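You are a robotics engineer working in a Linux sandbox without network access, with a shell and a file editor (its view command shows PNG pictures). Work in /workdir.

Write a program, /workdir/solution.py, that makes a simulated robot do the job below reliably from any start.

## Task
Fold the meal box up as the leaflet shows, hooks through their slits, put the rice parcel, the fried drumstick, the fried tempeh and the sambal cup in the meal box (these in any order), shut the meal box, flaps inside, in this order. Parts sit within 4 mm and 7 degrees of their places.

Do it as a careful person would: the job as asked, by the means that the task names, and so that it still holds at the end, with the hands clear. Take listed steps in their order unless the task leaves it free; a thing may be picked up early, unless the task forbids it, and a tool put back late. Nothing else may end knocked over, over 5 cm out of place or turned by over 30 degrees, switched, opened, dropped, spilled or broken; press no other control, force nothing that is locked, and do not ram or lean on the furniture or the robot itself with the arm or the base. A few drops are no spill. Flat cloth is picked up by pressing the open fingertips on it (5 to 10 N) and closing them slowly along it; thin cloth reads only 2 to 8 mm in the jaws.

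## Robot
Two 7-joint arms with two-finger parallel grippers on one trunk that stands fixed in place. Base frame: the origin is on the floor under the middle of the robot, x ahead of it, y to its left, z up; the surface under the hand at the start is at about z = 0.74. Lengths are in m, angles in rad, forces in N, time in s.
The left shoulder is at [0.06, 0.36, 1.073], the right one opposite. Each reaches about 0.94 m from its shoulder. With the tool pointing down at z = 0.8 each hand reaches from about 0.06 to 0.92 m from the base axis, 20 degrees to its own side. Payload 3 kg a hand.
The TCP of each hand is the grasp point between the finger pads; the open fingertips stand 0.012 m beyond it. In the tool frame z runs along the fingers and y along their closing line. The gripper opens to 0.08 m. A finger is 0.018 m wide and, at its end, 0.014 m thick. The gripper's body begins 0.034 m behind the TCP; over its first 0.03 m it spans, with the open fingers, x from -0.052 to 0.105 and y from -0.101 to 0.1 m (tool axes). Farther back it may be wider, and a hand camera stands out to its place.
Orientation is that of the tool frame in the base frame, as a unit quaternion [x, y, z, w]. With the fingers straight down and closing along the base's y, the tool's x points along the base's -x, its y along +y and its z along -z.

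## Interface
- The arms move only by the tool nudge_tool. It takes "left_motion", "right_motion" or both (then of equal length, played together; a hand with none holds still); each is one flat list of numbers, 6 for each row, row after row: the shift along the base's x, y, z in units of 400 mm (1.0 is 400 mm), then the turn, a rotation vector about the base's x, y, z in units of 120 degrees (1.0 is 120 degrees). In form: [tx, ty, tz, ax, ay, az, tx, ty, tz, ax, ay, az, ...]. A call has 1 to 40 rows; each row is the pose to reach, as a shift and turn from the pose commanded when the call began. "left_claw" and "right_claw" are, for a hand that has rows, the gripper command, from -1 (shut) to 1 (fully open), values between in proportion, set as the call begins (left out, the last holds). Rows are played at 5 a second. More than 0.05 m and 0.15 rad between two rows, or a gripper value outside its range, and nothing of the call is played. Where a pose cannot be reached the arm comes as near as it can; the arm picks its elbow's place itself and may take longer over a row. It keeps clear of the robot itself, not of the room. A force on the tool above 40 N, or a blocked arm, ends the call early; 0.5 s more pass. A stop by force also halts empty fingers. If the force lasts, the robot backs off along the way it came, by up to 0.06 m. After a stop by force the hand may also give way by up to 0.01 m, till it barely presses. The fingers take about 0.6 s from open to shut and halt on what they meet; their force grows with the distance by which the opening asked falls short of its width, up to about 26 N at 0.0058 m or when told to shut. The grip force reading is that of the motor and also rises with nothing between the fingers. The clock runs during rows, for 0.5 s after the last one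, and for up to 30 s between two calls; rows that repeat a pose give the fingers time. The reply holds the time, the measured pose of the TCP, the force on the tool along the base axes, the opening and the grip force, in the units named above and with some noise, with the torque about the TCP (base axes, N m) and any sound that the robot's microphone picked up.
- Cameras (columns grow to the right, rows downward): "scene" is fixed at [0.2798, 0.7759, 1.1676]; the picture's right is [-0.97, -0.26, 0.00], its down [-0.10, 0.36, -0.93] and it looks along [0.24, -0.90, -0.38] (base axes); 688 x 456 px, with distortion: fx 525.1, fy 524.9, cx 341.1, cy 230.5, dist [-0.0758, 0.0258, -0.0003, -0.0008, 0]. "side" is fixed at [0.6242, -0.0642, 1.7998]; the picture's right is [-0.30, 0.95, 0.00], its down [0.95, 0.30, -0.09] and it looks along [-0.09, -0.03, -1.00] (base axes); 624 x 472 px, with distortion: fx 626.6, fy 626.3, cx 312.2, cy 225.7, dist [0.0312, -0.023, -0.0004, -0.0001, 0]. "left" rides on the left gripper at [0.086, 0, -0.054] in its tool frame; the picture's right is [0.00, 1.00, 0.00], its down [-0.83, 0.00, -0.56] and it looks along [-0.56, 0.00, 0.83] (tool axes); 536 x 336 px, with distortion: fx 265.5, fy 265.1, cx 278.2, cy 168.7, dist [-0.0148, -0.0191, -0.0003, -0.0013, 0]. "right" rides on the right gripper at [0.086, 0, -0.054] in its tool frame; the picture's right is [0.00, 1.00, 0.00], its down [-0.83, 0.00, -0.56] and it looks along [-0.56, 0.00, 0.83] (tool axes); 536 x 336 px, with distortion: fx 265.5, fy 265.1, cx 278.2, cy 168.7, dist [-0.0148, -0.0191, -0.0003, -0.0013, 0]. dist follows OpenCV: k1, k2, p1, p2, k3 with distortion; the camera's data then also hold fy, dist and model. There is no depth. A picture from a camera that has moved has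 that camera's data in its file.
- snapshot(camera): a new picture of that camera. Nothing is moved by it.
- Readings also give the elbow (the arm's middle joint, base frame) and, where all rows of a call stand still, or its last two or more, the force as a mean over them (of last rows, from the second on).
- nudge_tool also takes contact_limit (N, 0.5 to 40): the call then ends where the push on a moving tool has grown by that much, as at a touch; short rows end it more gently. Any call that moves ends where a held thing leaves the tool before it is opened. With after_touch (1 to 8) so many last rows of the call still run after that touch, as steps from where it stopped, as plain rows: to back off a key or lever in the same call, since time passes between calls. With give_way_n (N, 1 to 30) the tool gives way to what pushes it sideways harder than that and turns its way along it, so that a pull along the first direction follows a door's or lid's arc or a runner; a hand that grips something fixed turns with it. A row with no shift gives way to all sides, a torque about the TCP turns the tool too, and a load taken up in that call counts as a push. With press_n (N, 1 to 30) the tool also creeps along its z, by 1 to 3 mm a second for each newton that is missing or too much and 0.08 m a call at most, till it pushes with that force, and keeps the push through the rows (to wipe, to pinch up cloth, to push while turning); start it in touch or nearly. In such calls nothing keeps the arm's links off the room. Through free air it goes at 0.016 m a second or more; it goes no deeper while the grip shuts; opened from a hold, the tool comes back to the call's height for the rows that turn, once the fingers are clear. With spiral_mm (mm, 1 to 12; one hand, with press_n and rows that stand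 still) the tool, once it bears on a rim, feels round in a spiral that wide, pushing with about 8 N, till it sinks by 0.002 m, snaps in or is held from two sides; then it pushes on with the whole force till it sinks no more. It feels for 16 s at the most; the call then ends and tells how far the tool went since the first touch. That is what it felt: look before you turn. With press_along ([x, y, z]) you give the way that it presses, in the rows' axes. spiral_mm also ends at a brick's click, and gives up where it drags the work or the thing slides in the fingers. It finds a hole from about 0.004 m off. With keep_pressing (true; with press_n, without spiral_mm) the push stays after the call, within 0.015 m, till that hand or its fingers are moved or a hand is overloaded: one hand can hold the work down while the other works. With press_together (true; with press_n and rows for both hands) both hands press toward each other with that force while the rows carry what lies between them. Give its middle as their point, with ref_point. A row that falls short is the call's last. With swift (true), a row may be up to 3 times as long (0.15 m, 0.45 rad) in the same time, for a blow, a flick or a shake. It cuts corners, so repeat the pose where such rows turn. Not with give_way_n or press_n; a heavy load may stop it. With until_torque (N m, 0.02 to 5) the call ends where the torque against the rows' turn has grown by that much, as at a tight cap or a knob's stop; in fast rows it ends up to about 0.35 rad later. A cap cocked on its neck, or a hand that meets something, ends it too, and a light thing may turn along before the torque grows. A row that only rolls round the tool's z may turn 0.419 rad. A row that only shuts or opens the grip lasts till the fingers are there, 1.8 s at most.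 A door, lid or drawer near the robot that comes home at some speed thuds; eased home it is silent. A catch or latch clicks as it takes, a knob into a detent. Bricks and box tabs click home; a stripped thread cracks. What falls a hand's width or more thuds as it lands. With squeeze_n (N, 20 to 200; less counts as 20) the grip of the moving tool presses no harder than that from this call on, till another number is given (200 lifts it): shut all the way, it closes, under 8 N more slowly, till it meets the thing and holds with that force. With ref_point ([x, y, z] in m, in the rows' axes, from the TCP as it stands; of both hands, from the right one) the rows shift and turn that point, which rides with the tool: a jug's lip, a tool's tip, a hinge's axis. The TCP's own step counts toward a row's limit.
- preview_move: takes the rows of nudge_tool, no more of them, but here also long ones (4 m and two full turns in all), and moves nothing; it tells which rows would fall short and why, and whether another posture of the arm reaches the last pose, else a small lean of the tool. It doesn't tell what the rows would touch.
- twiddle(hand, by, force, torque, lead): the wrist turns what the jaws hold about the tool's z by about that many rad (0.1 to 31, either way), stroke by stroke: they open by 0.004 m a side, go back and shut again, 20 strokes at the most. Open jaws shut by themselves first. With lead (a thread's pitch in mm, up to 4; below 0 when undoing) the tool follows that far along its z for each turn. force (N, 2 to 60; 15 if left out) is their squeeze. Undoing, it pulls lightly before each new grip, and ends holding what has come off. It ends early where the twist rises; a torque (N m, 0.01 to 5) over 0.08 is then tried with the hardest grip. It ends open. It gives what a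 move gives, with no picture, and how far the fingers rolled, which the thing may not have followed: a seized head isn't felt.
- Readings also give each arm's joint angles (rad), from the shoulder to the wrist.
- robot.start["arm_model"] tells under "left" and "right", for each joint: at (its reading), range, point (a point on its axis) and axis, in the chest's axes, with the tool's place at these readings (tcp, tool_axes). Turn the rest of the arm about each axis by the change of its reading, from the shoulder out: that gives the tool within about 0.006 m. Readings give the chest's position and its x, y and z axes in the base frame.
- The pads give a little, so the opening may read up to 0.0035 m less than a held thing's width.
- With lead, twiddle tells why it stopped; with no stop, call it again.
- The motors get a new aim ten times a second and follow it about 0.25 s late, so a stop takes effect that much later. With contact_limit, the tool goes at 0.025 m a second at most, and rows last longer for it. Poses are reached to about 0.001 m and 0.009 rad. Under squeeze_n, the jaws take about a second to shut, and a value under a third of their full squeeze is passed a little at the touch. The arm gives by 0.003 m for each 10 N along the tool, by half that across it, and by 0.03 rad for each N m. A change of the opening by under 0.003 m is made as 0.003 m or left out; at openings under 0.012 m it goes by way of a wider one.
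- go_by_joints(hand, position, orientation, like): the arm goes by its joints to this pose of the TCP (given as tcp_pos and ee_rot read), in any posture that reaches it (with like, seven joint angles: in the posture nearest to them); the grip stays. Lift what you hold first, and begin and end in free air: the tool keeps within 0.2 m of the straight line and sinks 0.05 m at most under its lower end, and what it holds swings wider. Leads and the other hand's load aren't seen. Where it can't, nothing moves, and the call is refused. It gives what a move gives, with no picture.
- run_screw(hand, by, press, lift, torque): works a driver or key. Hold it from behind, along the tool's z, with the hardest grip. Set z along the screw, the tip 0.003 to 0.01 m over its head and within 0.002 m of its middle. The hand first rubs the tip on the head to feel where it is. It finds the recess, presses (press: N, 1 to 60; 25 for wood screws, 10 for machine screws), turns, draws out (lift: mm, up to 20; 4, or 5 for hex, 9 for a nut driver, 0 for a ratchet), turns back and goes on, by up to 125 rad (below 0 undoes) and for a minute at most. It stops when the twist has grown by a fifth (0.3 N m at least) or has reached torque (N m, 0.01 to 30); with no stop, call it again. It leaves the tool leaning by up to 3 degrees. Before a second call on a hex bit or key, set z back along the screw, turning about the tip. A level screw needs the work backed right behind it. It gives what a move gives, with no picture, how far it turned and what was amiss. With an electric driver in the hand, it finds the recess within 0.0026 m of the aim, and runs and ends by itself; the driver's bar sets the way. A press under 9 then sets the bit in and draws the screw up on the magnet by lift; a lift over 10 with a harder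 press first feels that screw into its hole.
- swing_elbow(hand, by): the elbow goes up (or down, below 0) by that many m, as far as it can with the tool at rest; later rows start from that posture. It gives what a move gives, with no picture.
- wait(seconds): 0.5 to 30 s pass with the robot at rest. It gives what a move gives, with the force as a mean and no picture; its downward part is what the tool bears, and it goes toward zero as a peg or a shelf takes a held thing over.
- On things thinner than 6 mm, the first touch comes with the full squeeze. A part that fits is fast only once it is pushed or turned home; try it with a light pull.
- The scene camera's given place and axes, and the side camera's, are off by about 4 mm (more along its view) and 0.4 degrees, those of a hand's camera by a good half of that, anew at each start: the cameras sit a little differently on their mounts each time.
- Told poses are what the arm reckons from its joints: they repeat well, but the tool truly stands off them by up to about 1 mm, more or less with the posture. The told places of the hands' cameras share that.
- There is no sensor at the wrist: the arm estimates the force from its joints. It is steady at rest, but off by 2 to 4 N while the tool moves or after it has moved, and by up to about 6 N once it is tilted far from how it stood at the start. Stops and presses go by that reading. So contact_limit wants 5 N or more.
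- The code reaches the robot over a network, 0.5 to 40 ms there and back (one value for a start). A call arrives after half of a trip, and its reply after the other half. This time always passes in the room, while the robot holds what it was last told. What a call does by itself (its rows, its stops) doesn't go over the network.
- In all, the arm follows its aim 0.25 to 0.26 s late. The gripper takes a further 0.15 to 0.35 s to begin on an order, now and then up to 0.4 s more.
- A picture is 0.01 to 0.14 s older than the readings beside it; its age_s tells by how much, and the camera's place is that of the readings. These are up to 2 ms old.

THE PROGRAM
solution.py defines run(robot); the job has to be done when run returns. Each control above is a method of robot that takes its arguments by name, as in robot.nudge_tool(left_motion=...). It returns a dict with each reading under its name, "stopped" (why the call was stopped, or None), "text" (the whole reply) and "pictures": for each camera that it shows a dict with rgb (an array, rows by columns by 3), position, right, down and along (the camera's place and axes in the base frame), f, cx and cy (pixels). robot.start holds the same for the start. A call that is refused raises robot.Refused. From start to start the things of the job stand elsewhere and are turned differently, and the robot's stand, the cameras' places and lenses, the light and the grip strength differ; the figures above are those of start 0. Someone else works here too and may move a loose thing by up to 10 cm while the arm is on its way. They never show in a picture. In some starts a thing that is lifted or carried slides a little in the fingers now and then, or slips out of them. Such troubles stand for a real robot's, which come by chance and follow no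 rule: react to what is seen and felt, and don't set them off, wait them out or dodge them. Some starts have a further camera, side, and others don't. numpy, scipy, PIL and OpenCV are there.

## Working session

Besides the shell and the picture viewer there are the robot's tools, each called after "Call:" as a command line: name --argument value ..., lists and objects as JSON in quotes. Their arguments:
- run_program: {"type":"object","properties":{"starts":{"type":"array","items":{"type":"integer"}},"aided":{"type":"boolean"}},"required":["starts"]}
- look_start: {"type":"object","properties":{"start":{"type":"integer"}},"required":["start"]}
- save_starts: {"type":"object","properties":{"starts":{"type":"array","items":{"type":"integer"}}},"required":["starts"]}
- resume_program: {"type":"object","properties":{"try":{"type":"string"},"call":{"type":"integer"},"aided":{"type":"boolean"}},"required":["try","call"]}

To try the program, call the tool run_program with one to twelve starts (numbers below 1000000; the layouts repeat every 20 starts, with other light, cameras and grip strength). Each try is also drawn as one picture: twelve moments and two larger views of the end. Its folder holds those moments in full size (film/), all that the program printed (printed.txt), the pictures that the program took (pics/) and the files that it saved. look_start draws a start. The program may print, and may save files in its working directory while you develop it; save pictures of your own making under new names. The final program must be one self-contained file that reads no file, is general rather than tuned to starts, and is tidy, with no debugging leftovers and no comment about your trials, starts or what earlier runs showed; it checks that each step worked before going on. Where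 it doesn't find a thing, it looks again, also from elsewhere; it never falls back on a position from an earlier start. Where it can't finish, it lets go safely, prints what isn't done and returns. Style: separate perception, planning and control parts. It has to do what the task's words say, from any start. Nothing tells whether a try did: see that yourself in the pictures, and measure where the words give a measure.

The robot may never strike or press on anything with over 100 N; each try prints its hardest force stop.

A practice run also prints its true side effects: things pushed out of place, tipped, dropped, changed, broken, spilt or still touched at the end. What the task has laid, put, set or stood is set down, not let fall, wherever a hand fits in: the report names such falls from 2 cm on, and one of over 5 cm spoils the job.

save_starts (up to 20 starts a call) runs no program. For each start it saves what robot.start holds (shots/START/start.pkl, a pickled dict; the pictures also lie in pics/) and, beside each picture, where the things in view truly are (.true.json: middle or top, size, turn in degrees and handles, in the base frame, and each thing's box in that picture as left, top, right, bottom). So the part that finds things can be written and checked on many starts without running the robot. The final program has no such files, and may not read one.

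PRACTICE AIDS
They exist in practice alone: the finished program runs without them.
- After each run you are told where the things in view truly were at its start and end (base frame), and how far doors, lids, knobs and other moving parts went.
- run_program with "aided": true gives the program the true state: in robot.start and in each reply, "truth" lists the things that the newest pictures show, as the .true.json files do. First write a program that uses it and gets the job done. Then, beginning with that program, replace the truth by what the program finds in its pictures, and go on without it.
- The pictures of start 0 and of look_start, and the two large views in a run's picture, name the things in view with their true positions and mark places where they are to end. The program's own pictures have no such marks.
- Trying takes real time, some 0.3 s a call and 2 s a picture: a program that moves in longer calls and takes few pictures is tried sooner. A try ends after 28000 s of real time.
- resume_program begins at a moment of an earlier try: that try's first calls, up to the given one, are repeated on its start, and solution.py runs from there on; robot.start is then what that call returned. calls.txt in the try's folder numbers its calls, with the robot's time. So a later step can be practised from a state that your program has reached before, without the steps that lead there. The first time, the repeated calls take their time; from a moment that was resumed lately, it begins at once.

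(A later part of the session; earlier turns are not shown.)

```bash
cd /workdir && sed -n 1,400p dev/job.py
```

```text
class Bench:
    """The arms and the hands' cameras, and what they have shown of the table and the box."""

    def __init__(self, robot):
        self.robot, self.arms = robot, Arms(robot)
        self.mounts = {hand: Pose() for hand in HANDS}
        self.table = None
        self.box = Box(flat_pose(600, 0, TABLE, 0), dict.fromkeys(PANELS, 0))
        self.doubts = {}
        self.holder = None

    def side_of(self, hand):
        return hand if self.box.frame.yaw > 0 else -hand

    def nearer_hand(self):
        return LEFT if self.box.frame.p[1] > 0 else RIGHT

    def is_at(self, place, distance, angle):
        offset = place.inverse() @ self.box.frame
        return np.linalg.norm(offset.p) < distance and abs(offset.yaw) < angle

    def believe(self, box):
        self.box, self.arms.frame = box, box.frame

    def expect(self, angles):
        self.believe(self.box.folded(angles))

    def view(self, hand):
        name = HANDS[hand]
        if not self.arms.still:
            self.arms.wait(0.5)
        reply = self.robot.snapshot(camera=name)
        parts = [self.arms.measured(each).apply(part)
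                 for each in HANDS for part in hand_blocks(self.arms.gap(each), whole=each != hand)]
        trace_view(self, hand, reply, parts)  #DEV
        return View(hand, reply["pictures"][name], self.mounts, parts)

    def look(self, *hands, within=np.inf, **search):
        """See where the box is, and settle the doubts about its creases."""
        views, before = [self.view(hand) for hand in hands], self.box.frame
        box = locate_box(views, self.box, self.doubts, **search)
        trace_look(self, views, box, self.doubts)  #DEV
        if not box:
            raise Setback("the box is not to be seen")
        self.believe(box)
        self.doubts = {}
        if not self.is_at(before, within, within):
            raise Setback("the box has moved")
        return views

    def over(self, hand, pose, height=110):
        """Waypoints that take a hand up, across and down to pose."""
        return [self.arms.aim(hand).lifted_to(height), pose.lifted_to(height), pose.at(150)]

    def send_off(self, goals, height, gaps=None):
        if self.holder and self.holder[0] in goals:
            self.holder = None
        self.arms.move({hand: [self.arms.aim(hand).lifted_to(height), goal] for hand, goal in goals.items()}, gaps)
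        for hand in goals:
            self.settle(hand)

    def settle(self, hand, wide=False):
        self.arms.settle(hand, elbow_spread(hand, self.box.frame, wide))

    def withdraw(self, *hands):
        """Take hands to where they see the box from their own sides."""
        height = 200 if self.box.angles["wall", BACK] < 20 else 260
        self.send_off({hand: lookout(self.side_of(hand), height) for hand in hands}, height - 90)

    def inspect(self, *hands):
        self.withdraw(*hands)
        if len(hands) == 2:
            self.doubts |= {tab: (35, 90) for tab in TABS if self.box.angles[tab] > 75}
        self.look(*hands)

    def go_high(self, *hands, vantage=VANTAGES[0]):
        """Take hands to where they overlook the whole table."""
        self.send_off({hand: self.arms.frame.inverse() @ survey_pose(hand, vantage) for hand in hands}, 260)

    def survey(self):
        """Search the whole table for the box, from one vantage after another."""
        for vantage in VANTAGES:
            with suppress(Setback):
                self.go_high(*HANDS, vantage=vantage)
                self.arms.move({hand: [] for hand in HANDS}, dict.fromkeys(HANDS, 80))
                return self.look(*HANDS, reach=320, swing=180)
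        raise Setback("the box is nowhere to be seen")

    def let_go(self):
        """Loosen any grip, and draw each hand out along its fingers and up."""
        self.holder = None
        for hand in 2 * list(HANDS):
            with suppress(Setback):
                if self.arms.pose(hand).p[2] < 220:
                    self.arms.go(hand, gap=max(20, self.arms.gap(hand) + 6))
                    out = self.arms.pose(hand) @ Pose((0, 0, -50), speed=80)
                    self.arms.go(hand, out, out.lifted_to(230))


class Task:
    """One thing to be achieved: what it is, what to do for it, and how to tell that it is done."""

    def __init__(self, aim, act, is_done, tries=4):
        self.aim, self.act, self.is_done, self.tries = aim, act, is_done, tries

    def achieve(self, bench):
        shaken = False
        for attempt in range(self.tries + 1):
            try:
                if shaken:
                    doubts = bench.doubts
                    bench.survey()
                    if doubts:
                        bench.doubts = doubts
                        bench.inspect(*HANDS)
                    shaken = False
                if self.is_done():
                    return True
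                if attempt < self.tries:
                    trace_task(self, bench, attempt)  #DEV
                    self.act()
            except Setback as setback:
                print(f"Setback in trying to {self.aim}: {setback}")
                log('SETBACK', setback)  #DEV
                bench.let_go()
                shaken = True
        return False


class Stage:
    """A part of the job."""

    def __init__(self, bench):
        self.bench, self.arms = bench, bench.arms

    def angle(self, name):
        return self.bench.box.angles[name]

    def folding(self, aim, name, least, act, *arguments):
        return Task(aim, partial(act, *arguments), lambda: self.angle(name) > least)

    def open_corners(self):
        return [tab[1:] for tab in TABS if self.angle(tab) < 75]

    def squeeze_corner(self):
        """On the upright box: press a tab home while the other hand presses on the tab opposite."""
        hand, end = self.open_corners()[0]

        def both(deeper, speed):
            self.arms.move({each: [upright_tab_pose(self.bench.side_of(each), end, deeper).at(speed)] for each in HANDS})
        hand = self.bench.side_of(hand)
        self.bench.inspect(*HANDS)
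        self.bench.doubts = dict.fromkeys(TABS, (35, 90))
        self.arms.move({each: self.bench.over(each, upright_tab_pose(self.bench.side_of(each), end, -42)) for each in HANDS},
                       dict.fromkeys(HANDS, 20))
        self.arms.go(-hand, upright_tab_pose(self.bench.side_of(-hand), end, -1).at(40))
        both(0, 30)
        st(self.arms, 'squeeze 0', 1, -1)  #DEV
        both(4, 10)
        st(self.arms, 'squeeze 4', 1, -1)  #DEV
        both(-42, 60)
        st(self.arms, 'off')  #DEV
        self.bench.expect({("tab", side, end): 90 for side in HANDS})
        self.bench.inspect(*HANDS)


class Folder(Stage):
    """Folds the flat blank up into an open box."""

    def __init__(self, bench):
        super().__init__(bench)
        self.place = None
        self.calibrated = False
        self.rise = dict.fromkeys(HANDS, 0.5)

    def tasks(self):
        yield Task("find the blank and the table's edge", self.find_blank, lambda: self.place)
        yield Task("slide the blank to the table's edge", self.slide, lambda: self.bench.is_at(self.place, 9, 4), 9)
        yield Task("calibrate the cameras", self.calibrate, lambda: self.calibrated)
        for hand, word in HANDS.items():
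            yield self.folding(f"fold up the {word} wall", ("side", hand), 86, self.fold_side, hand)
        for hand, word in reversed(HANDS.items()):
            for end, which in ENDS.items():
                yield self.folding(f"fold the {which} {word} hook", ("hook", hand, end), 65, self.fold_hook, hand, end)
            yield self.folding(f"crease the {word} wing", ("wing", hand), 20, self.crease_wing, hand)
            yield self.folding(f"bend the back {word} tab", ("tab", hand, BACK), 45, self.bend_back_tab, hand)
        yield Task("hook in the four corners", self.lock_corner, lambda: not self.open_corners(), 10)
        yield Task("turn the box round", partial(turn_box, self.bench), partial(is_turned, self.bench))

    def find_blank(self):
        table = Table(self.bench.survey())
        if table.edge:
            self.bench.table, self.place = table, folding_place(table)
            log('goal', table.edge, self.place.p)  #DEV

    def slide(self):
        """Press on the blank with the open fingers and take it along, slowly, lest it chatter."""
        hand, press, path = plan_slide(self.bench.table, self.bench.box, self.place)
        if len(path) < 2:
            raise Setback("the blank is out of reach")
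        self.arms.go(hand, press.shifted(z=150), gap=80)
        self.bench.look(hand, within=15)
        self.arms.go(hand, press.shifted(z=14).at(150), press.at(12))
        self.arms.go(hand, *[(self.arms.frame.inverse() @ place @ press).at(11) for place in path[1:]])
        self.bench.believe(Box(path[-1], self.bench.box.angles))
        self.bench.go_high(hand)
        self.bench.look(*HANDS)

    def calibrate(self):
        """Find how the cameras truly sit on the hands, from how the blank appears in them."""
        views = []
        for hand in HANDS:
            for pose in calibration_poses(hand):
                self.arms.go(hand, pose)
                views += self.bench.look(hand, within=15)
            self.bench.send_off({hand: lookout(hand, out=300)}, 200)
        for _ in range(2):
            self.bench.believe(fit_box(views, self.bench.box, mounts=self.bench.mounts))
        trace_look(self.bench, views, self.bench.box, None)  #DEV
        self.calibrated = agreement(views, self.bench.box) > 0.5

    def hold(self, hand, y, wide=False):
        """Pin the blank to the table with the open fingers of one hand."""
        if not self.bench.is_at(self.place, 30, 12):
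            self.bench.go_high(*HANDS)
            self.slide()
        if self.bench.holder == (hand, y, wide):
            return
        self.bench.withdraw(-hand)
        pose = holding_pose(hand, y)
        self.arms.go(hand, *self.bench.over(hand, pose.lifted_to(85), 85), gap=80)
        self.bench.settle(hand, wide)
        self.arms.go(hand, pose.shifted(z=14).at(150), pose.at(10))
        self.bench.holder = hand, y, wide
        self.bench.look(-hand, within=10)

    def feel_card(self, hand, crease):
        """Touch the card near its edge, to learn how much higher the table is than the arm reckons."""
        out = crease.length - 5
        self.arms.go(hand, *self.bench.over(hand, crease.edge(out, 5), 40), crease.edge(out, 0).at(8), gap=0)
        self.rise[hand] = self.arms.pose(hand).p[2] - crease.edge(out, CARD).p[2]
        self.arms.go(hand, crease.edge(out, 3.5).at(30), crease.edge(out + 9, 3.5).at(50))

    def catch_edge(self, hand, crease):
        """Press the fingers against a panel's cut edge; returns how far from the crease they met it."""
        start, end = crease.length + 4, crease.length - 4
        up = aim = self.rise[hand] + 0.4
        for _ in range(4):
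            self.arms.go(hand, crease.edge(start, up + 2).at(100), crease.edge(start, up).at(5),
                         crease.edge(start - 3, aim).at(8), crease.edge(end, aim).at(8))
            offset = self.arms.pose(hand).p - crease.edge(0, up).p
            met = offset @ crease.frame.R[:, 0]
            st(self.arms, f'caught up {up:.1f} aim {aim:.1f} du {met - crease.length:.1f}', hand)  #DEV
            if offset[2] < 0.45 and met > end + 1:
                return met
            aim -= np.clip(offset[2], 0.2, 0.8)
        raise Setback("the fingers do not catch the edge of the card")

    def prise(self, hand, crease, angle):
        """Lift a flat panel by friction on its cut edge."""
        radius, up = self.catch_edge(hand, crease) - 3.5, self.rise[hand] + 0.4
        self.arms.go(hand, *[crease.edge(radius * cos(a), radius * sin(a) + up).at(25) for a in steps(0, angle, 7)[1:]])
        st(self.arms, 'prised', hand)  #DEV

    def loosen_wall(self, hand, crease):
        """Bend a wall up so that it springs back to where a finger fits under it."""
        self.feel_card(hand, crease)
        self.prise(hand, crease, 42)
        if np.linalg.norm(self.arms.pose(hand).p - self.arms.aim(hand).p) < 1.8:
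            raise Setback("the wall slipped off the fingers")
        self.arms.go(hand, crease.edge(64, 36).at(100))

    def fold_side(self, hand):
        """Fold a side wall almost flat onto the floor, so that it springs back to upright."""
        name = "side", hand
        crease = Crease(name, 0)
        self.hold(-hand, 40)
        self.bench.doubts = {name: (0, 120)}
        if self.angle(name) < 12:
            self.loosen_wall(hand, crease)
        else:
            self.arms.go(hand, crease.edge(64, 36), gap=0)
        onward = [crease.on_face(46, a).at(100) for a in (105, 120, 135, 150, 160, 164, 167, 168)]
        self.arms.go(hand, *crease.sweep(90), *onward)
        st(self.arms, 'top', hand)  #DEV
        self.arms.wait(0.8)
        self.arms.go(hand, *[crease.on_face(46, a).at(100) for a in (150, 130, 110, 90, 75)], crease.edge(14, 75))
        self.bench.expect({name: 91})
        self.bench.inspect(hand)

    def fold_hook(self, hand, end):
        """Roll a hook right over onto its tab, so that it springs back to square."""
        name = "hook", hand, end
        crease = Crease(name, 76 * end, 18)
        self.hold(-hand, 0, wide=True)
        self.bench.doubts = {name: (0, 110)}
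        if self.angle(name) < 25:
            self.feel_card(hand, crease)
            shift = self.catch_edge(hand, crease) - crease.length
        else:
            self.arms.go(hand, *self.bench.over(hand, crease.edge(16, 4), 40), gap=0)
            shift = 0
        rise = self.rise[hand]
        way = [crease.edge(8 * cos(a) + shift, 8 * sin(a) + rise).at(10) for a in (15, 30, 45, 60)]
        way += [crease.edge(8 * cos(a) + shift, 8 * sin(a) + rise + 1, 18 * (180 - a) / 120).at(12)
                for a in (75, 90, 105, 120, 135, 150, 160, 168, 176)]
        self.arms.go(hand, *way)
        st(self.arms, 'hook', hand)  #DEV
        self.arms.go(hand, crease.edge(-6, 25, 0).at(60))
        self.bench.expect({name: 89})
        self.bench.inspect(hand)

    def crease_wing(self, hand):
        """Start the fold of a wing of the lid, which hangs over the table's edge."""
        name = "wing", hand
        self.hold(-hand, 56, wide=True)
        crease = wing_crease(self.bench.table, self.bench.box.frame, hand)
        self.bench.doubts = {name: (0, 60)}
        self.arms.go(hand, *self.bench.over(hand, crease.edge(34, -8), 90), gap=0)
        self.arms.go(hand, *[crease.edge(19 * cos(a) + 2.3, 19 * sin(a) - 8).at(12) for a in steps(0, 72, 8)])
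        st(self.arms, 'top', hand)  #DEV
        self.arms.go(hand, crease.edge(32, 11).at(60))
        self.bench.expect({name: 34})
        self.bench.inspect(hand)

    def bend_back_tab(self, hand):
        name = "tab", hand, BACK
        crease = Crease(name, 88)
        self.hold(-hand, 56, wide=True)
        self.bench.doubts = {name: (0, 75)}
        self.arms.go(hand, *self.bench.over(hand, crease.edge(46, 5), 40), gap=0)
        if self.angle(name) < 15:
            self.prise(hand, crease, 56)
            self.arms.go(hand, crease.edge(46, 28).at(60))
            st(self.arms, 'loose', hand)  #DEV
        self.arms.go(hand, *crease.sweep(88), *[crease.on_face(30, a).at(60) for a in (100, 112, 120, 125)])
        st(self.arms, 'tab', hand)  #DEV
        self.arms.go(hand, *[crease.on_face(30, a) for a in (110, 90, 70, 55)], crease.edge(42, 42).at(100))
        self.bench.expect({name: 62})
        self.bench.inspect(hand)

    def lock_corner(self):
        """Bring a corner's tab round the side wall till its hook clicks through the slit."""
        hand, end = self.open_corners()[0]
        first = (-hand, end) in self.open_corners()
        if self.angle(("wall", BACK)) > 75:
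            self.squeeze_corner()
        elif end == FRONT:
            self.lock_front_corner(hand, first)
        else:
            self.lock_tipped_corner(self.bench.nearer_hand())

    def press_home(self, hand, end, way):
        """Push a tab well past the click of its hook, as a hook that has only just caught works loose."""
        self.arms.clicks = 0
        self.arms.go(hand, *way)
        st(self.arms, 'pressed', hand, -hand)  #DEV
        if self.arms.clicks:
            self.bench.expect({("wall", end): 90, ("tab", hand, end): 90})

    def lock_front_corner(self, hand, first):
        self.hold(-hand, 56)
        self.bench.doubts = {("wall", FRONT): (0, 95), ("tab", hand, FRONT): (0, 90)}
        slack = -0.7 if first else 3
        if first:
            self.arms.go(hand, Pose((120 * hand, -110, 130), hand_axes(90)))
            if self.angle(("wall", FRONT)) < 12:
                self.loosen_wall(hand, Crease(("wall", FRONT), 40 * hand, 0, 1))
            crease = Crease(("wall", FRONT), 87.3 * hand, -10, 1)
            self.arms.go(hand, crease.edge(62, 36).at(60), *crease.sweep(88), gap=60)
        else:
            self.arms.go(hand, *self.bench.over(hand, corner_pose(hand, 0, slack).shifted(y=-12)), gap=60)
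        approach = [corner_pose(hand, a, slack).at(40) for a in (0, 15, 30, 45, 60, 70, 78, 84, 90)]
        self.press_home(hand, FRONT, approach + [corner_pose(hand, 90, slack, 5).at(10)])
        self.arms.go(hand, approach[-1], approach[-1].shifted(15 * hand, -15).at(50))
        st(self.arms, 'off')  #DEV
        self.bench.inspect(*HANDS)

    def lock_tipped_corner(self, hand):
        """Roll the box onto its back wall with the other hand, and press the tab home while it lies so."""
        grip = tipping_pose(-hand, 0)
        self.bench.withdraw(*HANDS)
        self.bench.doubts = {("wall", BACK): (0, 95), ("tab", hand, BACK): (35, 90), "lid": (-5, 5)}
        self.arms.go(-hand, grip.lifted_to(130), grip.shifted(z=35), grip.at(50), gap=30)
        self.arms.pinch(-hand)
        self.arms.go(-hand, *[tipping_pose(-hand, a).at(100) for a in steps(0, 91.5, 6)])
        st(self.arms, 'tipped', -hand)  #DEV
        try:
            self.arms.go(hand, *self.bench.over(hand, tipped_tab_pose(hand, -35)), gap=80)
            self.press_home(hand, BACK, [tipped_tab_pose(hand, 0).at(30), tipped_tab_pose(hand, 4).at(10)])
        finally:
            self.arms.go(hand, self.arms.aim(hand).shifted(35 * hand).at(100), lookout(hand))
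            self.arms.go(-hand, *[tipping_pose(-hand, a).at(100) for a in steps(90, 0, 6)])
        self.arms.go(-hand, gap=20)
        self.arms.go(-hand, grip.shifted(y=-15, z=30).at(100), grip.shifted(-80 * hand, -15, 60), lookout(-hand))
        self.bench.inspect(*HANDS)


def is_turned(bench):
```

```bash
cd /workdir && sed -n 400,700p dev/job.py
```

```text
def is_turned(bench):
    return bench.is_at(packing_place(bench.table, bench.box.frame), 35, 10)


def turn_box(bench):
    """Take the box by a side wall and set it with its lid away, so that the forearms need not pass over that."""
    arms, frame = bench.arms, bench.box.frame
    goal = packing_place(bench.table, frame)
    hand = bench.nearer_hand()
    swing = wrap(goal.yaw - frame.yaw - 90 * hand) + 90 * hand
    grip = Pose((87.5 * bench.side_of(hand), -18, 59), hand_axes(-90))
    bench.go_high(-hand)
    arms.go(hand, grip.shifted(80 * bench.side_of(hand), -15, 100), grip.shifted(z=30), grip.at(80), gap=20)
    arms.pinch(hand)
    shift = frame.inverse().apply(goal.p)
    way = [flat_pose(*shift[:2] * t, 2, swing * t) @ grip for t in steps(0, 1, 8 / max(abs(swing), 40))]
    arms.go(hand, *way, way[-1].shifted(z=-2))
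    bench.believe(Box(goal, bench.box.angles))
    arms.go(hand, gap=20)
    arms.go(hand, grip.shifted(z=30).at(100), grip.shifted(0, -20, 60), Pose((-200 * hand, -40, 160), grip.R))
    bench.inspect(*HANDS)


class Packer(Stage):
    """Puts the foods in the open box."""

    def __init__(self, bench):
        super().__init__(bench)
        self.packed = {}

    def tasks(self):
        for food in SPOTS:
            yield Task(f"put the {food.name} in the box", partial(self.pack, food), partial(self.packed.get, food), 5)

    def pack(self, food):
        if not is_turned(self.bench):
            turn_box(self.bench)
        hand, grip = self.approach(food)
        asked = self.grasp(hand, food, grip)
        try:
            self.put_in(hand, food, asked)
        except Setback as setback:
            print(f"Setback in carrying the {food.name}: {setback}")
            log('SETBACK', setback)  #DEV
            if self.holds(hand, asked) and food not in self.packed:
                return self.put_back(hand, food, grip)
        self.take_stock(hand, food)
        for azimuth in SHOVES[food] if food in self.packed else ():
            self.shove(hand, food, azimuth)

    def search(self, food):
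        """Look over the table for a food, from one vantage after another."""
        around_box = (MAP_X[:, None] > self.bench.table.edge) & ~cells_near(self.bench.box.frame.p, 100)
        for vantage in VANTAGES:
            self.bench.go_high(*HANDS, vantage=vantage)
            ratings = {}
            for view in self.bench.look(*HANDS):
                ratings |= FoodFinder(view, food).find(around_box & cells_near((60, 360 * view.hand), 800))
            if ratings:
                return best_rated(ratings)
        raise Setback(f"the {food.name} is nowhere to be seen")

    def approach(self, food):
        """Come down over a food, looking again on the way; returns the hand and its grip in the base frame."""
        pose = self.search(food)
        hand = LEFT if pose.p[1] > self.bench.box.frame.p[1] else RIGHT
        self.bench.send_off({-hand: lookout(self.bench.side_of(-hand), out=200)}, 260)
        grip, height, travel = plan_grip(hand, food, pose), 150, 230
        for _ in range(6):
            hover = self.arms.frame.inverse() @ grip.shifted(z=height)
            self.arms.go(hand, *self.bench.over(hand, hover, travel), gap=80)
            if height > 100:
                self.bench.settle(hand)
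            pose = best_rated(FoodFinder(self.bench.view(hand), food).find(cells_near(pose.p, 140)))
            if not pose:
                break
            before, grip = grip, plan_grip(hand, food, pose)
            still = np.linalg.norm(grip.p - before.p) < height / 10
            if still and height < 100:
                return hand, grip
            height, travel = (60, 0) if still else (150, 150)
        raise Setback(f"the {food.name} is not where it was seen")

    def holds(self, hand, asked):
        return self.arms.gap(hand) > asked + 0.6

    def grasp(self, hand, food, grip):
        """Close gently on a food; returns the opening that was asked for, which the food keeps the fingers from."""
        grip = self.arms.frame.inverse() @ grip
        self.arms.go(hand, grip.shifted(z=50), grip.shifted(z=26).at(100), gap=food.width + 22)
        self.arms.go(hand, grip.at(25), contact_limit=7)
        if self.arms.pose(hand).p[2] > grip.p[2] + 3:
            raise Setback("the fingers have come down on something")
        for asked in food.width - vec(4.5, 7.5, 10.5):
            self.arms.go(hand, gap=asked)
            log('grasp', asked, self.arms.gap(hand), self.arms.read(hand, 'grasp_force'))  #DEV
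            if self.holds(hand, asked + 0.6):
                return asked
        raise Setback(f"the fingers have missed the {food.name}")

    def put_in(self, hand, food, asked):
        held = food_grip(food).inverse()
        spot = Packing(food, self.packed).spot(held)
        ahead = spot.shifted(y=-18, z=78)
        beside = ahead.shifted(230 * self.bench.side_of(hand) - ahead.p[0])
        self.arms.go(hand, self.arms.aim(hand).shifted(z=40).at(100), beside, ahead, carrying=True)
        self.bench.look(-hand, within=20)
        log('spot', spot.p, round(spot.yaw + 90), 'held', ferr(food, self.arms.measured(hand) @ held))  #DEV
        self.arms.go(hand, ahead, spot.shifted(z=66).at(80), carrying=True)
        self.arms.go(hand, spot.at(25), contact_limit=7, carrying=True)
        st(self.arms, f'down {self.arms.pose(hand).p[2] - spot.p[2]:.1f} gap {self.arms.gap(hand):.1f}', hand)  #DEV
        if not self.holds(hand, asked):
            raise Setback("it has slipped out")
        if self.arms.pose(hand).p[2] > spot.p[2] + 14:
            raise Setback("something is in its way")
        self.arms.go(hand, gap=food.width + 5)
        self.packed[food] = spot @ held
        self.arms.go(hand, spot.shifted(z=60).at(80))

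    def over_lid(self, hand, pose):
        return [self.arms.aim(hand).shifted(y=-15).lifted_to(240), pose.lifted_to(240), pose.at(150)]

    def put_back(self, hand, food, grip):
        grip = self.arms.frame.inverse() @ grip
        self.arms.go(hand, *self.over_lid(hand, grip.shifted(z=15)))
        self.arms.go(hand, grip.at(25), contact_limit=7)
        self.arms.go(hand, gap=food.width + 15)

    def shove(self, hand, food, azimuth):
        """Push a food aside with the shut fingers, to make room for the next."""
        way = Packing(food, self.packed).shove(self.packed[food], azimuth)
        log('shove', azimuth, way and [p.p[:2] for p in way])  #DEV
        if not way:
            return
        start, touch, end = way
        self.arms.go(hand, self.arms.aim(hand).shifted(y=-35), start.shifted(0, -18, 80), start.shifted(z=57).at(80), gap=0)
        self.arms.go(hand, start.shifted(z=22).at(80))
        self.arms.go(hand, start.at(25), end.at(20), contact_limit=7)
        st(self.arms, 'shoved', hand)  #DEV
        direction = vec(cos(azimuth), sin(azimuth), 0)
        reached = self.arms.aim(hand)
        self.packed[food] = self.packed[food].shifted(*direction * max((reached.p - touch.p) @ direction, 0))
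        clear = reached.shifted(*-3 * direction)
        self.arms.go(hand, clear, clear.shifted(z=57).at(80))
        self.take_stock(hand, food)

    def take_stock(self, hand, newest):
        """Look into the box from above, to see what lies where."""
        pose = Pose((0, 10, 185), hand_axes(-90, -12))
        self.arms.go(hand, *self.over_lid(hand, pose), gap=80)
        view, _ = self.bench.look(hand, -hand)
        frame = self.bench.box.frame
        cells = frame.inverse().apply(np.stack(np.broadcast_arrays(MAP_X[:, None], MAP_Y, TABLE), axis=-1))
        inside = (np.abs(cells[..., 0]) < 76) & (np.abs(cells[..., 1]) < 46)
        for food in {**self.packed, newest: None}:
            if food in self.packed:
                allowed = inside & cells_near(frame.apply(self.packed[food].p), 20)
            else:
                allowed = inside & ~np.any([cells_near(frame.apply(each.p), 35) for each in self.packed.values()], axis=0)
            seen = best_rated(FoodFinder(view, food).find(allowed))
            if seen:
                self.packed[food] = frame.inverse() @ seen
        trace_stock(self)  #DEV


class Closer(Stage):
    """Shuts the lid with its three flaps inside."""

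    def tasks(self):
        yield self.folding("crease the tuck flap", "tuck", 22, self.crease_tuck_flap)
        yield self.folding("bend the lid forward", "lid", 25, self.bend_lid)
        yield Task("shut the lid with its flaps inside", self.shut, self.is_shut, 1)

    def lid(self):
        """How far the lid leans forward of upright."""
        return self.angle(("wall", BACK)) + self.angle("lid") - 90

    def is_shut(self):
        return self.lid() > 85 and all(self.angle(name) > 70 for name in ("tuck", ("wing", LEFT), ("wing", RIGHT)))

    def crease_tuck_flap(self):
        """Pinch the flap and roll it forward, with the farther hand, whose wrist has more room for that."""
        if not is_turned(self.bench):
            turn_box(self.bench)
        self.bench.doubts = {"lid": (-10, 20)}
        self.bench.inspect(*HANDS)
        hand = -self.bench.nearer_hand()
        way = [tuck_grip_pose(-hand, self.lid(), a) for a in steps(self.angle("tuck"), 90, 8)]
        self.bench.doubts = {"lid": (-10, 30), "tuck": (0, 60)}
        self.arms.go(hand, way[0].shifted(z=50), way[0].at(100), gap=30)
        self.arms.pinch(hand)
        self.arms.go(hand, *way)
        st(self.arms, 'rolled', hand)  #DEV
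        self.arms.go(hand, *[tuck_grip_pose(-hand, self.lid(), a) for a in steps(82, 40, 8)])
        self.arms.go(hand, gap=30)
        self.arms.go(hand, self.arms.aim(hand) @ Pose((0, 0, -45)), lookout(-hand))
        self.bench.expect({"tuck": 35})
        self.bench.inspect(*HANDS)

    def bend_lid(self):
        """Push the lid well forward, so that it springs back to where both hands can take its wings."""
        way = [lid_push_pose(-LEFT, lid, 106).at(70) for lid in steps(-6, 66, 7)]
        self.bench.withdraw(*HANDS)
        self.bench.doubts = {"lid": (0, 50), "tuck": (15, 60)}
        self.arms.go(LEFT, way[0].shifted(z=65), *way, gap=0)
        st(self.arms, 'lid bent', LEFT)  #DEV
        self.arms.go(LEFT, *[pose.at(150) for pose in way[:3:-1]], way[4].shifted(z=65), lookout(-LEFT))
        self.bench.expect({"lid": 32})
        self.bench.inspect(*HANDS)

    def shut(self):
        self.bench.withdraw(*HANDS)
        flaps = dict.fromkeys(("tuck", ("wing", LEFT), ("wing", RIGHT)), 90)
        self.bench.doubts = {"lid": (20, 95), **dict.fromkeys(flaps, (0, 90))}
        self.lower_wings(self.lid())
        self.tuck_in(-self.bench.nearer_hand())
        self.bench.expect({"lid": 90, **flaps})
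        self.bench.inspect(*HANDS)

    def lower_wings(self, lid):
        """Squeeze both wings in, and swing the lid down till they are between the side walls."""
        def both(*stages, speed, gap=None):
            self.arms.move({hand: [wing_pose(-hand, *stage).at(speed) for stage in stages] for hand in HANDS},
                           None if gap is None else dict.fromkeys(HANDS, gap))
            st(self.arms, f'wings {self.arms.gap(1):.1f} {self.arms.gap(-1):.1f}', 1, -1)  #DEV
        both((lid, -45, 4, 24), speed=FAST, gap=0)
        both((lid, -25, 4, 24), speed=30, gap=24)
        both((lid, -16, 4, 24), (lid, -11, 10, 24), (lid, -4, 13, 24), (lid, 1, 13, 24), (lid, 5.5, 15, 24), speed=20)
        both(*[(lid + max(38 - lid, 0) * t, 5.5, 15 - 2.6 * t, 24 + 26 * t) for t in steps(0, 1, 0.25)], speed=50)
        both(*[(angle, 5.5, 12.4, 50) for angle in steps(44, 61, 6)], speed=40)

    def leave_wing(self, hand):
        self.arms.go(hand, self.arms.aim(hand).shifted(-55 * hand).at(60))

    def tuck_in(self, hand):
        """Take the lid over from the wings with one hand, and steer its flap in while the other backs the box."""
        def steer(*stages, speed=30):
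            self.arms.go(hand, *[tucking_pose(-hand, *stage).at(speed) for stage in stages])
            st(self.arms, f'tuck {stages[-1]}', hand)  #DEV
        start, behind = tucking_pose(-hand, 60, -86, 105), backing_pose(hand, 12)
        round_box = [behind.shifted(190 * hand, 0, 130), behind.shifted(150 * hand, 0, 40)]
        self.arms.go(-hand, *[wing_pose(hand, 61, 5.5 - 2 * t, 12.4 + 4.4 * t, 50, 30 * t) for t in steps(0, 1, 0.25)])
        self.leave_wing(hand)
        self.arms.go(hand, *self.bench.over(hand, start.shifted(z=12), 165), start.at(30), gap=74)
        st(self.arms, 'on lid', hand)  #DEV
        self.leave_wing(-hand)
        steer((68, -92, 87))
        self.arms.go(-hand, *round_box, behind, backing_pose(hand, 0).at(30), gap=0)
        steer((68, -74, 87), (68, -71, 80))
        steer((68, -64.5, 72.5), (68, -56, 67), (68, -49, 65))
        steer((73, -50.5, 63), (77, -53, 62), (79, -55, 62))
        steer((80, -64, 62))
        self.arms.go(-hand, behind.at(60), *reversed(round_box))
        steer((85, -64, 62), (88, -64, 62))
        steer((90, -64, 61), (91.5, -64, 60), speed=10)


def run(robot):
    bench = Bench(robot)
    tasks = [task for stage in (Folder, Packer, Closer) for task in stage(bench).tasks()]
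    tasks = trace_start(bench, tasks)  #DEV
    while tasks and tasks[0].achieve(bench):
        tasks.pop(0)
    if tasks:
        bench.let_go()
        print("Not done:", "; ".join(task.aim for task in tasks))
    else:
        print("The meal box is folded, filled and shut.")
    trace_end(bench)  #DEV
```

```bash
cd /workdir && cat dev/see.py
```

```text
# ======================================================================================
# Perception
# ======================================================================================

MAP_CELL = 2
MAP_X, MAP_Y = np.arange(200, 1000, MAP_CELL), np.arange(-800, 800, MAP_CELL)
LIGHT, NAVY, ORANGE, BACKGROUND = range(4)
DIRECTIONS = 8


def block(xs, ys, heights):
    """The corners of a block in the tool frame, with its heights taken from the fingertips."""
    return [(x, y, TIP - height) for x in xs for y in ys for height in heights]


def hand_blocks(gap, whole):
    """Convex pieces that cover the fingers, or the whole hand."""
    fingers = [block((-11, 11), (s * gap / 2 - 2 * s, s * (gap / 2 + 16)), (-1,))
               + block((-12, 12), (s * gap / 2 - 2 * s, s * (gap / 2 + 30)), (36, 46)) for s in (1, -1)]
    body = [block((-32, 32), (-103, 103), (45, 115)), block((-55, 110), (-18, 18), (56, 100)),
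            block((-60, 60), (-60, 60), (110, 270))]
    return fingers + body if whole else fingers


class View:
    """A hand camera's picture, freed of distortion, and which of its pixels the robot leaves clear."""

    def __init__(self, hand, picture, mounts, robot_parts):
        self.hand, self.mounts = hand, mounts
        axes = np.column_stack([picture[axis] for axis in ("right", "down", "along")])
        self.told = Pose(1000 * np.array(picture["position"]), Rotation.from_matrix(axes).as_matrix())
        self.lens = vec((picture["f"], 0, picture["cx"]), (0, picture.get("fy", picture["f"]), picture["cy"]),
                        (0, 0, 1))
        rgb = np.asarray(picture["rgb"], np.float32)
        maps = cv2.initUndistortRectifyMap(self.lens, vec(*picture.get("dist", [0] * 5)), None, self.lens,
                                           rgb.shape[1::-1], cv2.CV_32F)
        self.rgb = cv2.GaussianBlur(cv2.remap(rgb, *maps, cv2.INTER_LINEAR), (0, 0), 0.6)
        clear = cv2.remap(np.ones(rgb.shape[:2], np.uint8), *maps, cv2.INTER_NEAREST)
        for part in robot_parts:
            clear[self.silhouette([part]) > 0] = 0
        self.clear = cv2.erode(clear, np.ones((7, 7)), borderValue=0)

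    @property
    def pose(self):
        return self.told @ self.mounts[self.hand]

    def project(self, points):
        seen = self.pose.inverse().apply(points) @ self.lens.T
        return seen[..., :2] / np.maximum(seen[..., 2:], 5)

    def rays(self, pixels):
        return np.insert(pixels, 2, 1, axis=-1) @ np.linalg.inv(self.lens).T @ self.pose.R.T

    def on_level(self, pixels, z):
        rays = self.rays(pixels)
        return self.pose.p + rays * (z - self.pose.p[2]) / np.minimum(rays[..., 2:], -1e-3)

    def silhouette(self, convex_parts):
        image = np.zeros(self.rgb.shape[:2], np.uint8)
        for part in convex_parts:
            hull = cv2.convexHull(np.round(16 * self.project(part)).astype(np.int32))
            cv2.fillConvexPoly(image, hull, 1, shift=4)
        return image

    def as_map(self, image, level=TABLE):
        """An image of this view laid out on the table, with rows along MAP_X and columns along MAP_Y."""
        cells = np.column_stack([(0, MAP_CELL, 0), (MAP_CELL, 0, 0), vec(MAP_X[0], MAP_Y[0], level) - self.pose.p])
        to_picture = self.lens @ self.pose.R.T @ cells
        laid = cv2.warpPerspective(image, to_picture, (len(MAP_Y), len(MAP_X)),
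                                   flags=cv2.INTER_LINEAR | cv2.WARP_INVERSE_MAP)
        rows, columns = np.ogrid[:len(MAP_X), :len(MAP_Y)]
        laid[to_picture[2, 0] * columns + to_picture[2, 1] * rows + to_picture[2, 2] < 5] = 0
        return laid

    @cached_property
    def edge_maps(self):
        """For each direction, how much each cell of the table's map speaks for an edge near it, or against."""
        plan = cv2.GaussianBlur(self.as_map(self.rgb), (0, 0), 1)
        slope_x, slope_y = np.gradient(plan, axis=(0, 1))
        usual = np.sqrt(cv2.blur(np.sum(slope_x ** 2 + slope_y ** 2, axis=2), (11, 11)) + 2)
        clear, maps = self.as_map(self.clear), []
        for angle in np.arange(DIRECTIONS) * 180 / DIRECTIONS:
            across = np.linalg.norm(slope_x * float(cos(angle)) + slope_y * float(sin(angle)), axis=2)
            along = np.linalg.norm(slope_y * float(cos(angle)) - slope_x * float(sin(angle)), axis=2)
            sharp = cv2.dilate(np.clip((across - along) / (0.5 + usual), 0, 1), np.ones((3, 3)))
            maps.append(np.pad((cv2.blur(sharp, (3, 3)) - 0.25) * clear, 1))
        return maps

    @cached_property
    def colours(self):
        """Hue, saturation and value, with the grey of the table and the robot taken as neutral."""
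        smooth = cv2.GaussianBlur(self.rgb, (0, 0), 0.8)
        grey = (smooth.min(axis=2) > 0.7 * smooth.max(axis=2)) & (smooth.min(axis=2) > 40)
        cast = np.median(smooth[grey] / smooth[grey].mean(axis=1, keepdims=True), axis=0) if grey.any() else 1
        return cv2.split(cv2.cvtColor(smooth / cast / 255, cv2.COLOR_RGB2HSV))

    def coloured(self, hues, saturation):
        hue, strength, value = self.colours
        return ((hue - hues[0]) % 360 < hues[1] - hues[0]) & (strength > saturation) & (value > 0.08) & (self.clear > 0)


def read_at(image, pixels):
    flat = np.clip(pixels, -9, 9999).astype(np.float32).reshape(len(pixels), -1, 2)
    return cv2.remap(image, flat, None, cv2.INTER_LINEAR).reshape(pixels.shape[:-1] + image.shape[2:])


def trace_blank():
    """Points round all panels and slits, as rows of panel number, x, y and outward direction; and a chart of
    the flat blank that tells the panel at each square millimetre."""
    points, chart = [], np.full((600, 600), len(PANELS), np.uint8)
    for number, panel in enumerate(PANELS.values()):
        for loop, sense in [(panel.outline, 1)] + [(slit, -1) for slit in panel.slits]:
            cv2.fillPoly(chart, [np.round(loop[:, ::-1] + 300).astype(np.int32)], number if sense > 0 else len(PANELS))
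            for a, b in zip(loop, np.roll(loop, -1, axis=0)):
                length = np.linalg.norm(b - a)
                normal = vec(b[1] - a[1], a[0] - b[0]) / length
                normal *= sense * np.sign(normal @ (a - loop.mean(axis=0)))
                count = int(length // 3.5)
                points += [(number, *(a + (b - a) * (k + 0.5) / count), *normal) for k in range(count)]
    return np.array(points), chart


RIM, CHART = trace_blank()


class Box:
    """Where the box is believed to be, and how far each crease is believed to be folded."""

    def __init__(self, frame, angles):
        self.frame, self.angles = frame, angles

    def moved(self, x=0, y=0, yaw=0):
        return Box(flat_pose(self.frame.p[0] + x, self.frame.p[1] + y, TABLE, self.frame.yaw + yaw), self.angles)

    def folded(self, angles):
        return Box(self.frame, {**self.angles, **angles})

    @cached_property
    def placements(self):
        poses = [self.frame @ pose for pose in panel_poses(self.angles).values()]
        return np.array([pose.R for pose in poses]), np.array([pose.p for pose in poses])

    def place(self, panels, flat_points):
        turns, shifts = self.placements
        return np.einsum("nij,nj->ni", turns[panels], flat_points) + shifts[panels]

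    def seen_from(self, point):
        """A point in each panel's own frame."""
        turns, shifts = self.placements
        return np.einsum("pi,pij->pj", point - shifts, turns)

    def first_hit(self, origin, rays):
        """The number of the panel that each ray meets first; one past the last panel for none."""
        eyes, rays = self.seen_from(origin)[:, None], rays @ self.placements[0]
        reach = (CARD / 2 - eyes[..., 2]) / (rays[..., 2] + 1e-9)
        cells = np.clip(np.round(eyes + reach[..., None] * rays) + 300, 0, 599).astype(int)
        hit = (CHART[cells[..., 0], cells[..., 1]] == np.arange(len(PANELS))[:, None]) & (reach > 0)
        return np.where(hit.any(axis=0), np.where(hit, reach, np.inf).argmin(axis=0), len(PANELS))


class Edges:
    """The points of the box's edges at which a view should show a change of colour."""

    def __init__(self, view, box, whole=False):
        panel = RIM[:, 0].astype(int)
        eyes = box.seen_from(view.pose.p)
        outside = [ORANGE if name == "lid" else NAVY for name in PANELS]
        colour = np.append(np.where(eyes[:, 2] > CARD / 2, LIGHT, outside), BACKGROUND)
        cut_shows = np.sum((eyes[panel, :2] - RIM[:, 1:3]) * RIM[:, 3:], axis=1) > 0
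        flat = np.column_stack([RIM[:, 1:3], CARD * ((colour[panel] == LIGHT) | (colour[panel] == NAVY) & cut_shows)])
        out = np.insert(RIM[:, 3:], 2, 0, axis=1)
        point = box.place(panel, flat)
        pixel = view.project(point)
        along = view.project(box.place(panel, flat + np.cross(out, (0, 0, 1)))) - pixel
        size = np.linalg.norm(along, axis=1) + 1e-9
        along /= size[:, None]
        normal = along[:, ::-1] * (1, -1)
        normal *= np.sign(np.sum(normal * (view.project(box.place(panel, flat + out)) - pixel), axis=1))[:, None]
        within, beyond = (box.first_hit(view.pose.p, view.rays(pixel + k * normal)) for k in (-2, 2))
        keep = (within == panel) & (colour[beyond] != colour[panel])
        if not whole:
            keep &= read_at(view.clear, pixel) > 0
        self.view, self.panel, self.flat, self.point = view, panel[keep], flat[keep], point[keep]
        self.pixel, self.along, self.normal = pixel[keep], along[keep], normal[keep]
        self.weight = np.minimum(size[keep], 1)
        self.brightens = ((colour[panel] == NAVY) * 1.0 - (colour[beyond] == NAVY))[keep]

    def contrast(self, offsets):
        """How strongly the colour changes so many pixels out from each point; 1 is a faint edge."""
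        if not len(self.pixel):
            return np.zeros((0, len(offsets)))
        centres = (self.pixel[:, None, None] + offsets[:, None, None] * self.normal[:, None, None]
                   + vec(-1.5, 0, 1.5)[:, None] * self.along[:, None, None])
        inner, outer = (read_at(self.view.rgb, centres + k * self.normal[:, None, None]).mean(axis=2) for k in (-1, 1))
        return np.where(self.brightens[:, None] == 0, np.linalg.norm(outer - inner, axis=2) / 10,
                        np.maximum(self.brightens[:, None] * (outer - inner)[..., 0], 0) / 14)

    def support(self):
        """From -1 to 1 for each point, as the picture belies or bears out an edge there."""
        strength = self.contrast(vec(-0.7, 0, 0.7)).max(axis=1) ** 2
        return self.weight * (strength - 1) / (strength + 1)

    def match(self, reach):
        """How far out from each point the picture's edge lies, and how much that can be trusted."""
        offsets = np.arange(-reach - 1, reach + 1.1, 0.5)
        contrast = ndimage.gaussian_filter1d(self.contrast(offsets), 1, axis=1)
        before, at, after = contrast[:, :-2], contrast[:, 1:-1], contrast[:, 2:]
        merit = at * (at > before) * (at >= after) / (1 + (offsets[1:-1] / reach) ** 2)
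        best = np.arange(len(merit)), merit.argmax(axis=1)
        fine = 0.25 * (after - before)[best] / np.maximum((2 * at - before - after)[best], 1e-6)
        trust = self.weight * (merit[best] > 0) * at[best] ** 2 / (at[best] ** 2 + 2)
        return offsets[1:-1][best[1]] + np.clip(fine, -0.5, 0.5), trust

    def shift(self, box, mount=Pose()):
        """How far the points move outward in the picture for another state of the box or the camera's mount."""
        camera = self.view.pose
        points = (camera @ (camera @ mount).inverse()).apply(box.place(self.panel, self.flat))
        return np.sum((self.view.project(points) - self.pixel) * self.normal, axis=1)


def support(views, box):
    return sum(Edges(view, box).support().sum() for view in views)


def agreement(views, box):
    """From -1 to 1, how well the views bear out this state of the box."""
    return support(views, box) / (20 + sum(Edges(view, box).weight.sum() for view in views))


def search_box(views, box, reach, swing):
    """The best rough place for the box, within reach and swing of where it is believed to be."""
    shifts, found = steps(-reach, reach, 4), []
    for yaw in steps(-swing, swing, 3):
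        votes = np.zeros((len(shifts), len(shifts)))
        for view in views:
            edges = Edges(view, box.moved(yaw=yaw), whole=True)
            spots = view.on_level(edges.pixel, TABLE)
            runs = view.on_level(edges.pixel + edges.along, TABLE) - spots
            directions = np.round((heading(runs.T) + 90) * DIRECTIONS / 180).astype(int) % DIRECTIONS
            gains = (view.pose.p[2] - TABLE) / np.maximum(view.pose.p[2] - edges.point[:, 2], 1)
            for spot, direction, gain in list(zip(spots, directions, gains))[::3]:
                if gain < 1.6:
                    rows, columns = (np.clip((spot[k] + gain * shifts - axis[0]) / MAP_CELL + 1.5, 0, len(axis) + 1)
                                     .astype(int) for k, axis in enumerate((MAP_X, MAP_Y)))
                    votes += view.edge_maps[direction][rows][:, columns]
        row, column = np.unravel_index(votes.argmax(), votes.shape)
        found.append((votes.max(), shifts[row], shifts[column], yaw))
    return box.moved(*max(found)[1:])


def scan_crease(views, box, name, low, high):
    """The box with the one crease at the angle that the views bear out best; in doubt, the believed one."""
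    def merit(angle):
        return support(views, box.folded({name: angle})) - min(abs(angle - box.angles[name]) / 15, 1)
    return box.folded({name: max([box.angles[name], *steps(low, high, 140 / PANELS[name].length)], key=merit)})


def small_motion(values):
    return Pose(values[:3], Rotation.from_rotvec(np.radians(values[3:])).as_matrix())


def fit_box(views, box, creases=(), mounts=None):
    """Fit the box's place and the named creases to the edges in the views; with mounts, correct these too."""
    count = 3 + len(creases)
    hands = list(mounts or ())
    doubt = vec(10, 10, 5, *[4] * len(creases), *[2, 2, 3, 0.2, 0.2, 0.2] * len(hands))
    total = np.zeros(len(doubt))

    def changed(step):
        turned = {name: box.angles[name] + by for name, by in zip(creases, step[3:])}
        return box.moved(*step[:3]).folded(turned), dict(zip(hands, map(small_motion, step[count:].reshape(-1, 6))))

    for reach in (5, 3, 2, 1.5):
        edges = [Edges(view, box) for view in views]
        offset, trust = np.hstack([each.match(reach) for each in edges])
        slopes = np.column_stack([np.hstack([each.shift(trial, moves.get(each.view.hand, Pose())) for each in edges])
                                  for trial, moves in map(changed, 0.01 * np.eye(len(doubt)))]) / 0.01
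        step = np.zeros(len(doubt))
        for _ in range(8):
            weighted = slopes.T * trust / (1 + ((offset - slopes @ step) / (0.4 * reach)) ** 2)
            step = np.linalg.solve(weighted @ slopes + np.diag(doubt ** -2), weighted @ offset - total / doubt ** 2)
        total += step
        box, moves = changed(step)
        for hand, move in moves.items():
            mounts[hand] = mounts[hand] @ move
    return box


def locate_box(views, box, doubts, reach=130, swing=36):
    """The state of the box that the views bear out, or None. Doubts gives ranges for creases that may have moved."""
    def refined(guess):
        for name, (low, high) in doubts.items():
            guess = scan_crease(views, guess, name, low, high)
        return fit_box(views, guess, list({"lid": None, **doubts}))

    found = [refined(fit_box(views, box))]
    if agreement(views, found[0]) < 0.55:
        found.append(refined(fit_box(views, search_box(views, box, reach, swing))))
    best = max(found, key=lambda each: support(views, each))
    return best if agreement(views, best) > 0.2 else None


class Table:
    """The table's front edge, and the room on it that the trays and the leaflet leave."""

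    FREE_DEPTH = 315

    def __init__(self, views):
        self.edge = self.find_edge(views)
        taken = sum(view.as_map(np.uint8(view.coloured(*colour))) for view in views for colour in (YELLOW, PINK)) > 0
        taken = ndimage.binary_opening(taken, iterations=2)
        taken[MAP_X > (self.edge or 0) + self.FREE_DEPTH] = True
        self.room = MAP_CELL * (ndimage.distance_transform_edt(~taken) - ndimage.distance_transform_edt(taken))

    @staticmethod
    def find_edge(views):
        """Of the lines that run right across in front of the robot, the farthest; the others are on the floor."""
        lines, seen = 0, 0
        for view in views:
            plan = cv2.GaussianBlur(view.as_map(np.log(view.rgb + 10)), (0, 0), sigmaX=4, sigmaY=0.7)
            slope = np.linalg.norm(np.gradient(plan, axis=0), axis=2)
            usual = cv2.blur(slope, (1, 15))
            clear = (view.as_map(view.clear) > 0) & (np.abs(MAP_Y) < 450)
            lines = lines | ndimage.maximum_filter1d((slope > 1.7 * usual + 0.004) & clear, 3, axis=0)
            seen = seen | clear
        share = lines.sum(axis=1) / np.maximum(seen.sum(axis=1), 200) * (MAP_X < 600)
        rows = np.flatnonzero((share > 0.55) & (share == ndimage.maximum_filter1d(share, 9)))
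        trace_edge(share)  #DEV
        return MAP_X[rows[-1]] if len(rows) else None

    def room_at(self, points):
        return read_at(self.room, (points[..., ::-1] - (MAP_Y[0], MAP_X[0])) / MAP_CELL)


def correlation(inner, outer, squares, share):
    """How well a likeness image tells a shape, which takes up a share of an area, from the rest of the area."""
    mean = share * inner + (1 - share) * outer
    return (inner - outer) * np.sqrt(share * (1 - share) / (np.maximum(squares - mean ** 2, 0) + 0.001))


class FoodFinder:
    """Finds a food in a view by its silhouette."""

    def __init__(self, view, food):
        self.view, self.food = view, food
        if food.colour:
            self.likeness = ndimage.binary_fill_holes(view.coloured(*food.colour)).astype(np.float32)
        else:
            self.likeness = 0.4 * np.log(view.colours[2] + 0.05) - (view.coloured(*PINK) | view.coloured(*RED))
        self.trays = view.coloured(*YELLOW) | view.coloured(*PINK)
        if food is TEMPEH:
            self.blot_out(FoodFinder(view, DRUMSTICK))

    def blot_out(self, rival):
        """Take a larger food of the same colour out of the likeness."""
        for pose in map(rival.refine, rival.candidates(True)):
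            if rival.merit(pose) > 0.7:
                self.likeness[sum(rival.surround(pose)) > 0] = 0

    def surround(self, pose):
        """The food's silhouette, and a band round it."""
        shape = self.view.silhouette([pose.apply(part) for part in self.food.parts])
        margin = max(2, round(5 * self.view.lens[0, 0] / np.linalg.norm(pose.p - self.view.pose.p)))
        grown = cv2.dilate(shape, cv2.getStructuringElement(cv2.MORPH_ELLIPSE, (2 * margin + 1,) * 2))
        return shape & self.view.clear, (grown - shape) & self.view.clear

    def merit(self, pose):
        shape, band = self.surround(pose)
        inner, outer = cv2.countNonZero(shape), cv2.countNonZero(band)
        if min(inner, outer) < 60:
            return 0
        mean, spread = cv2.meanStdDev(self.likeness, mask=shape | band)
        return correlation(cv2.mean(self.likeness, shape)[0], cv2.mean(self.likeness, band)[0],
                           (mean ** 2 + spread ** 2).item(), inner / (inner + outer))

    def refine(self, pose):
        merit = self.merit(pose)
        moves = np.vstack([np.eye(3), -np.eye(3)]) * (1, 1, 1.5 * (self.food is not CUP))
        for size in (4, 4, 2, 2, 2, 1, 1, 1, 0.5, 0.5):
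            for x, y, yaw in size * moves:
                trial = pose @ flat_pose(x, y, 0, yaw)
                merit, pose = max((merit, pose), (self.merit(trial), trial), key=lambda each: each[0])
        return pose

    def candidates(self, allowed):
        """The likeliest rough poses on the allowed cells of the map."""
        level = TABLE + TRAY_FLOOR + self.food.height / 2
        plan = self.view.as_map(self.likeness, level)
        allowed = allowed & (cv2.erode(self.view.as_map(self.view.clear, level), np.ones((19, 19))) > 0)
        yaws, merits = np.arange(0, self.food.period, 15), []
        for yaw in yaws:
            shape = np.zeros((61, 61), np.float32)
            for part in self.food.parts:
                cells = (part @ turn("z", yaw).T)[:, 1::-1] / MAP_CELL + 30.5
                cv2.fillConvexPoly(shape, cv2.convexHull(cells.astype(np.int32)), 1)
            whole = cv2.dilate(shape, cv2.getStructuringElement(cv2.MORPH_ELLIPSE, (9, 9)))
            means = [cv2.filter2D(image, -1, kernel / kernel.sum())
                     for image, kernel in ((plan, shape), (plan, whole - shape), (plan ** 2, whole))]
            merits.append(correlation(*means, shape.sum() / whole.sum()) * allowed)
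        best, turned = np.max(merits, axis=0), yaws[np.argmax(merits, axis=0)]
        peaks = np.argwhere((best == ndimage.maximum_filter(best, 15)) & (best > 0.3))
        return [flat_pose(MAP_X[row], MAP_Y[column], TABLE + TRAY_FLOOR, turned[row, column])
                for row, column in sorted(peaks, key=lambda cell: -best[tuple(cell)])[:4]]

    def on_tray(self, pose):
        return cv2.mean(np.uint8(self.trays), self.surround(pose)[1])[0] > 0.25

    def find(self, allowed):
        """The poses, on a tray or on the table, at which the food may be, each with a rating."""
        poses = [pose if self.on_tray(pose) else self.refine(pose.shifted(z=-TRAY_FLOOR))
                 for pose in map(self.refine, self.candidates(allowed))]
        trace_food(self, poses)  #DEV
        return {pose: self.merit(pose) + 0.2 * self.on_tray(pose) for pose in poses if self.merit(pose) > 0.55}


def best_rated(ratings):
    return max(ratings, key=ratings.get, default=None)


def cells_near(point, reach):
    return np.hypot(MAP_X[:, None] - point[0], MAP_Y - point[1]) < reach
```

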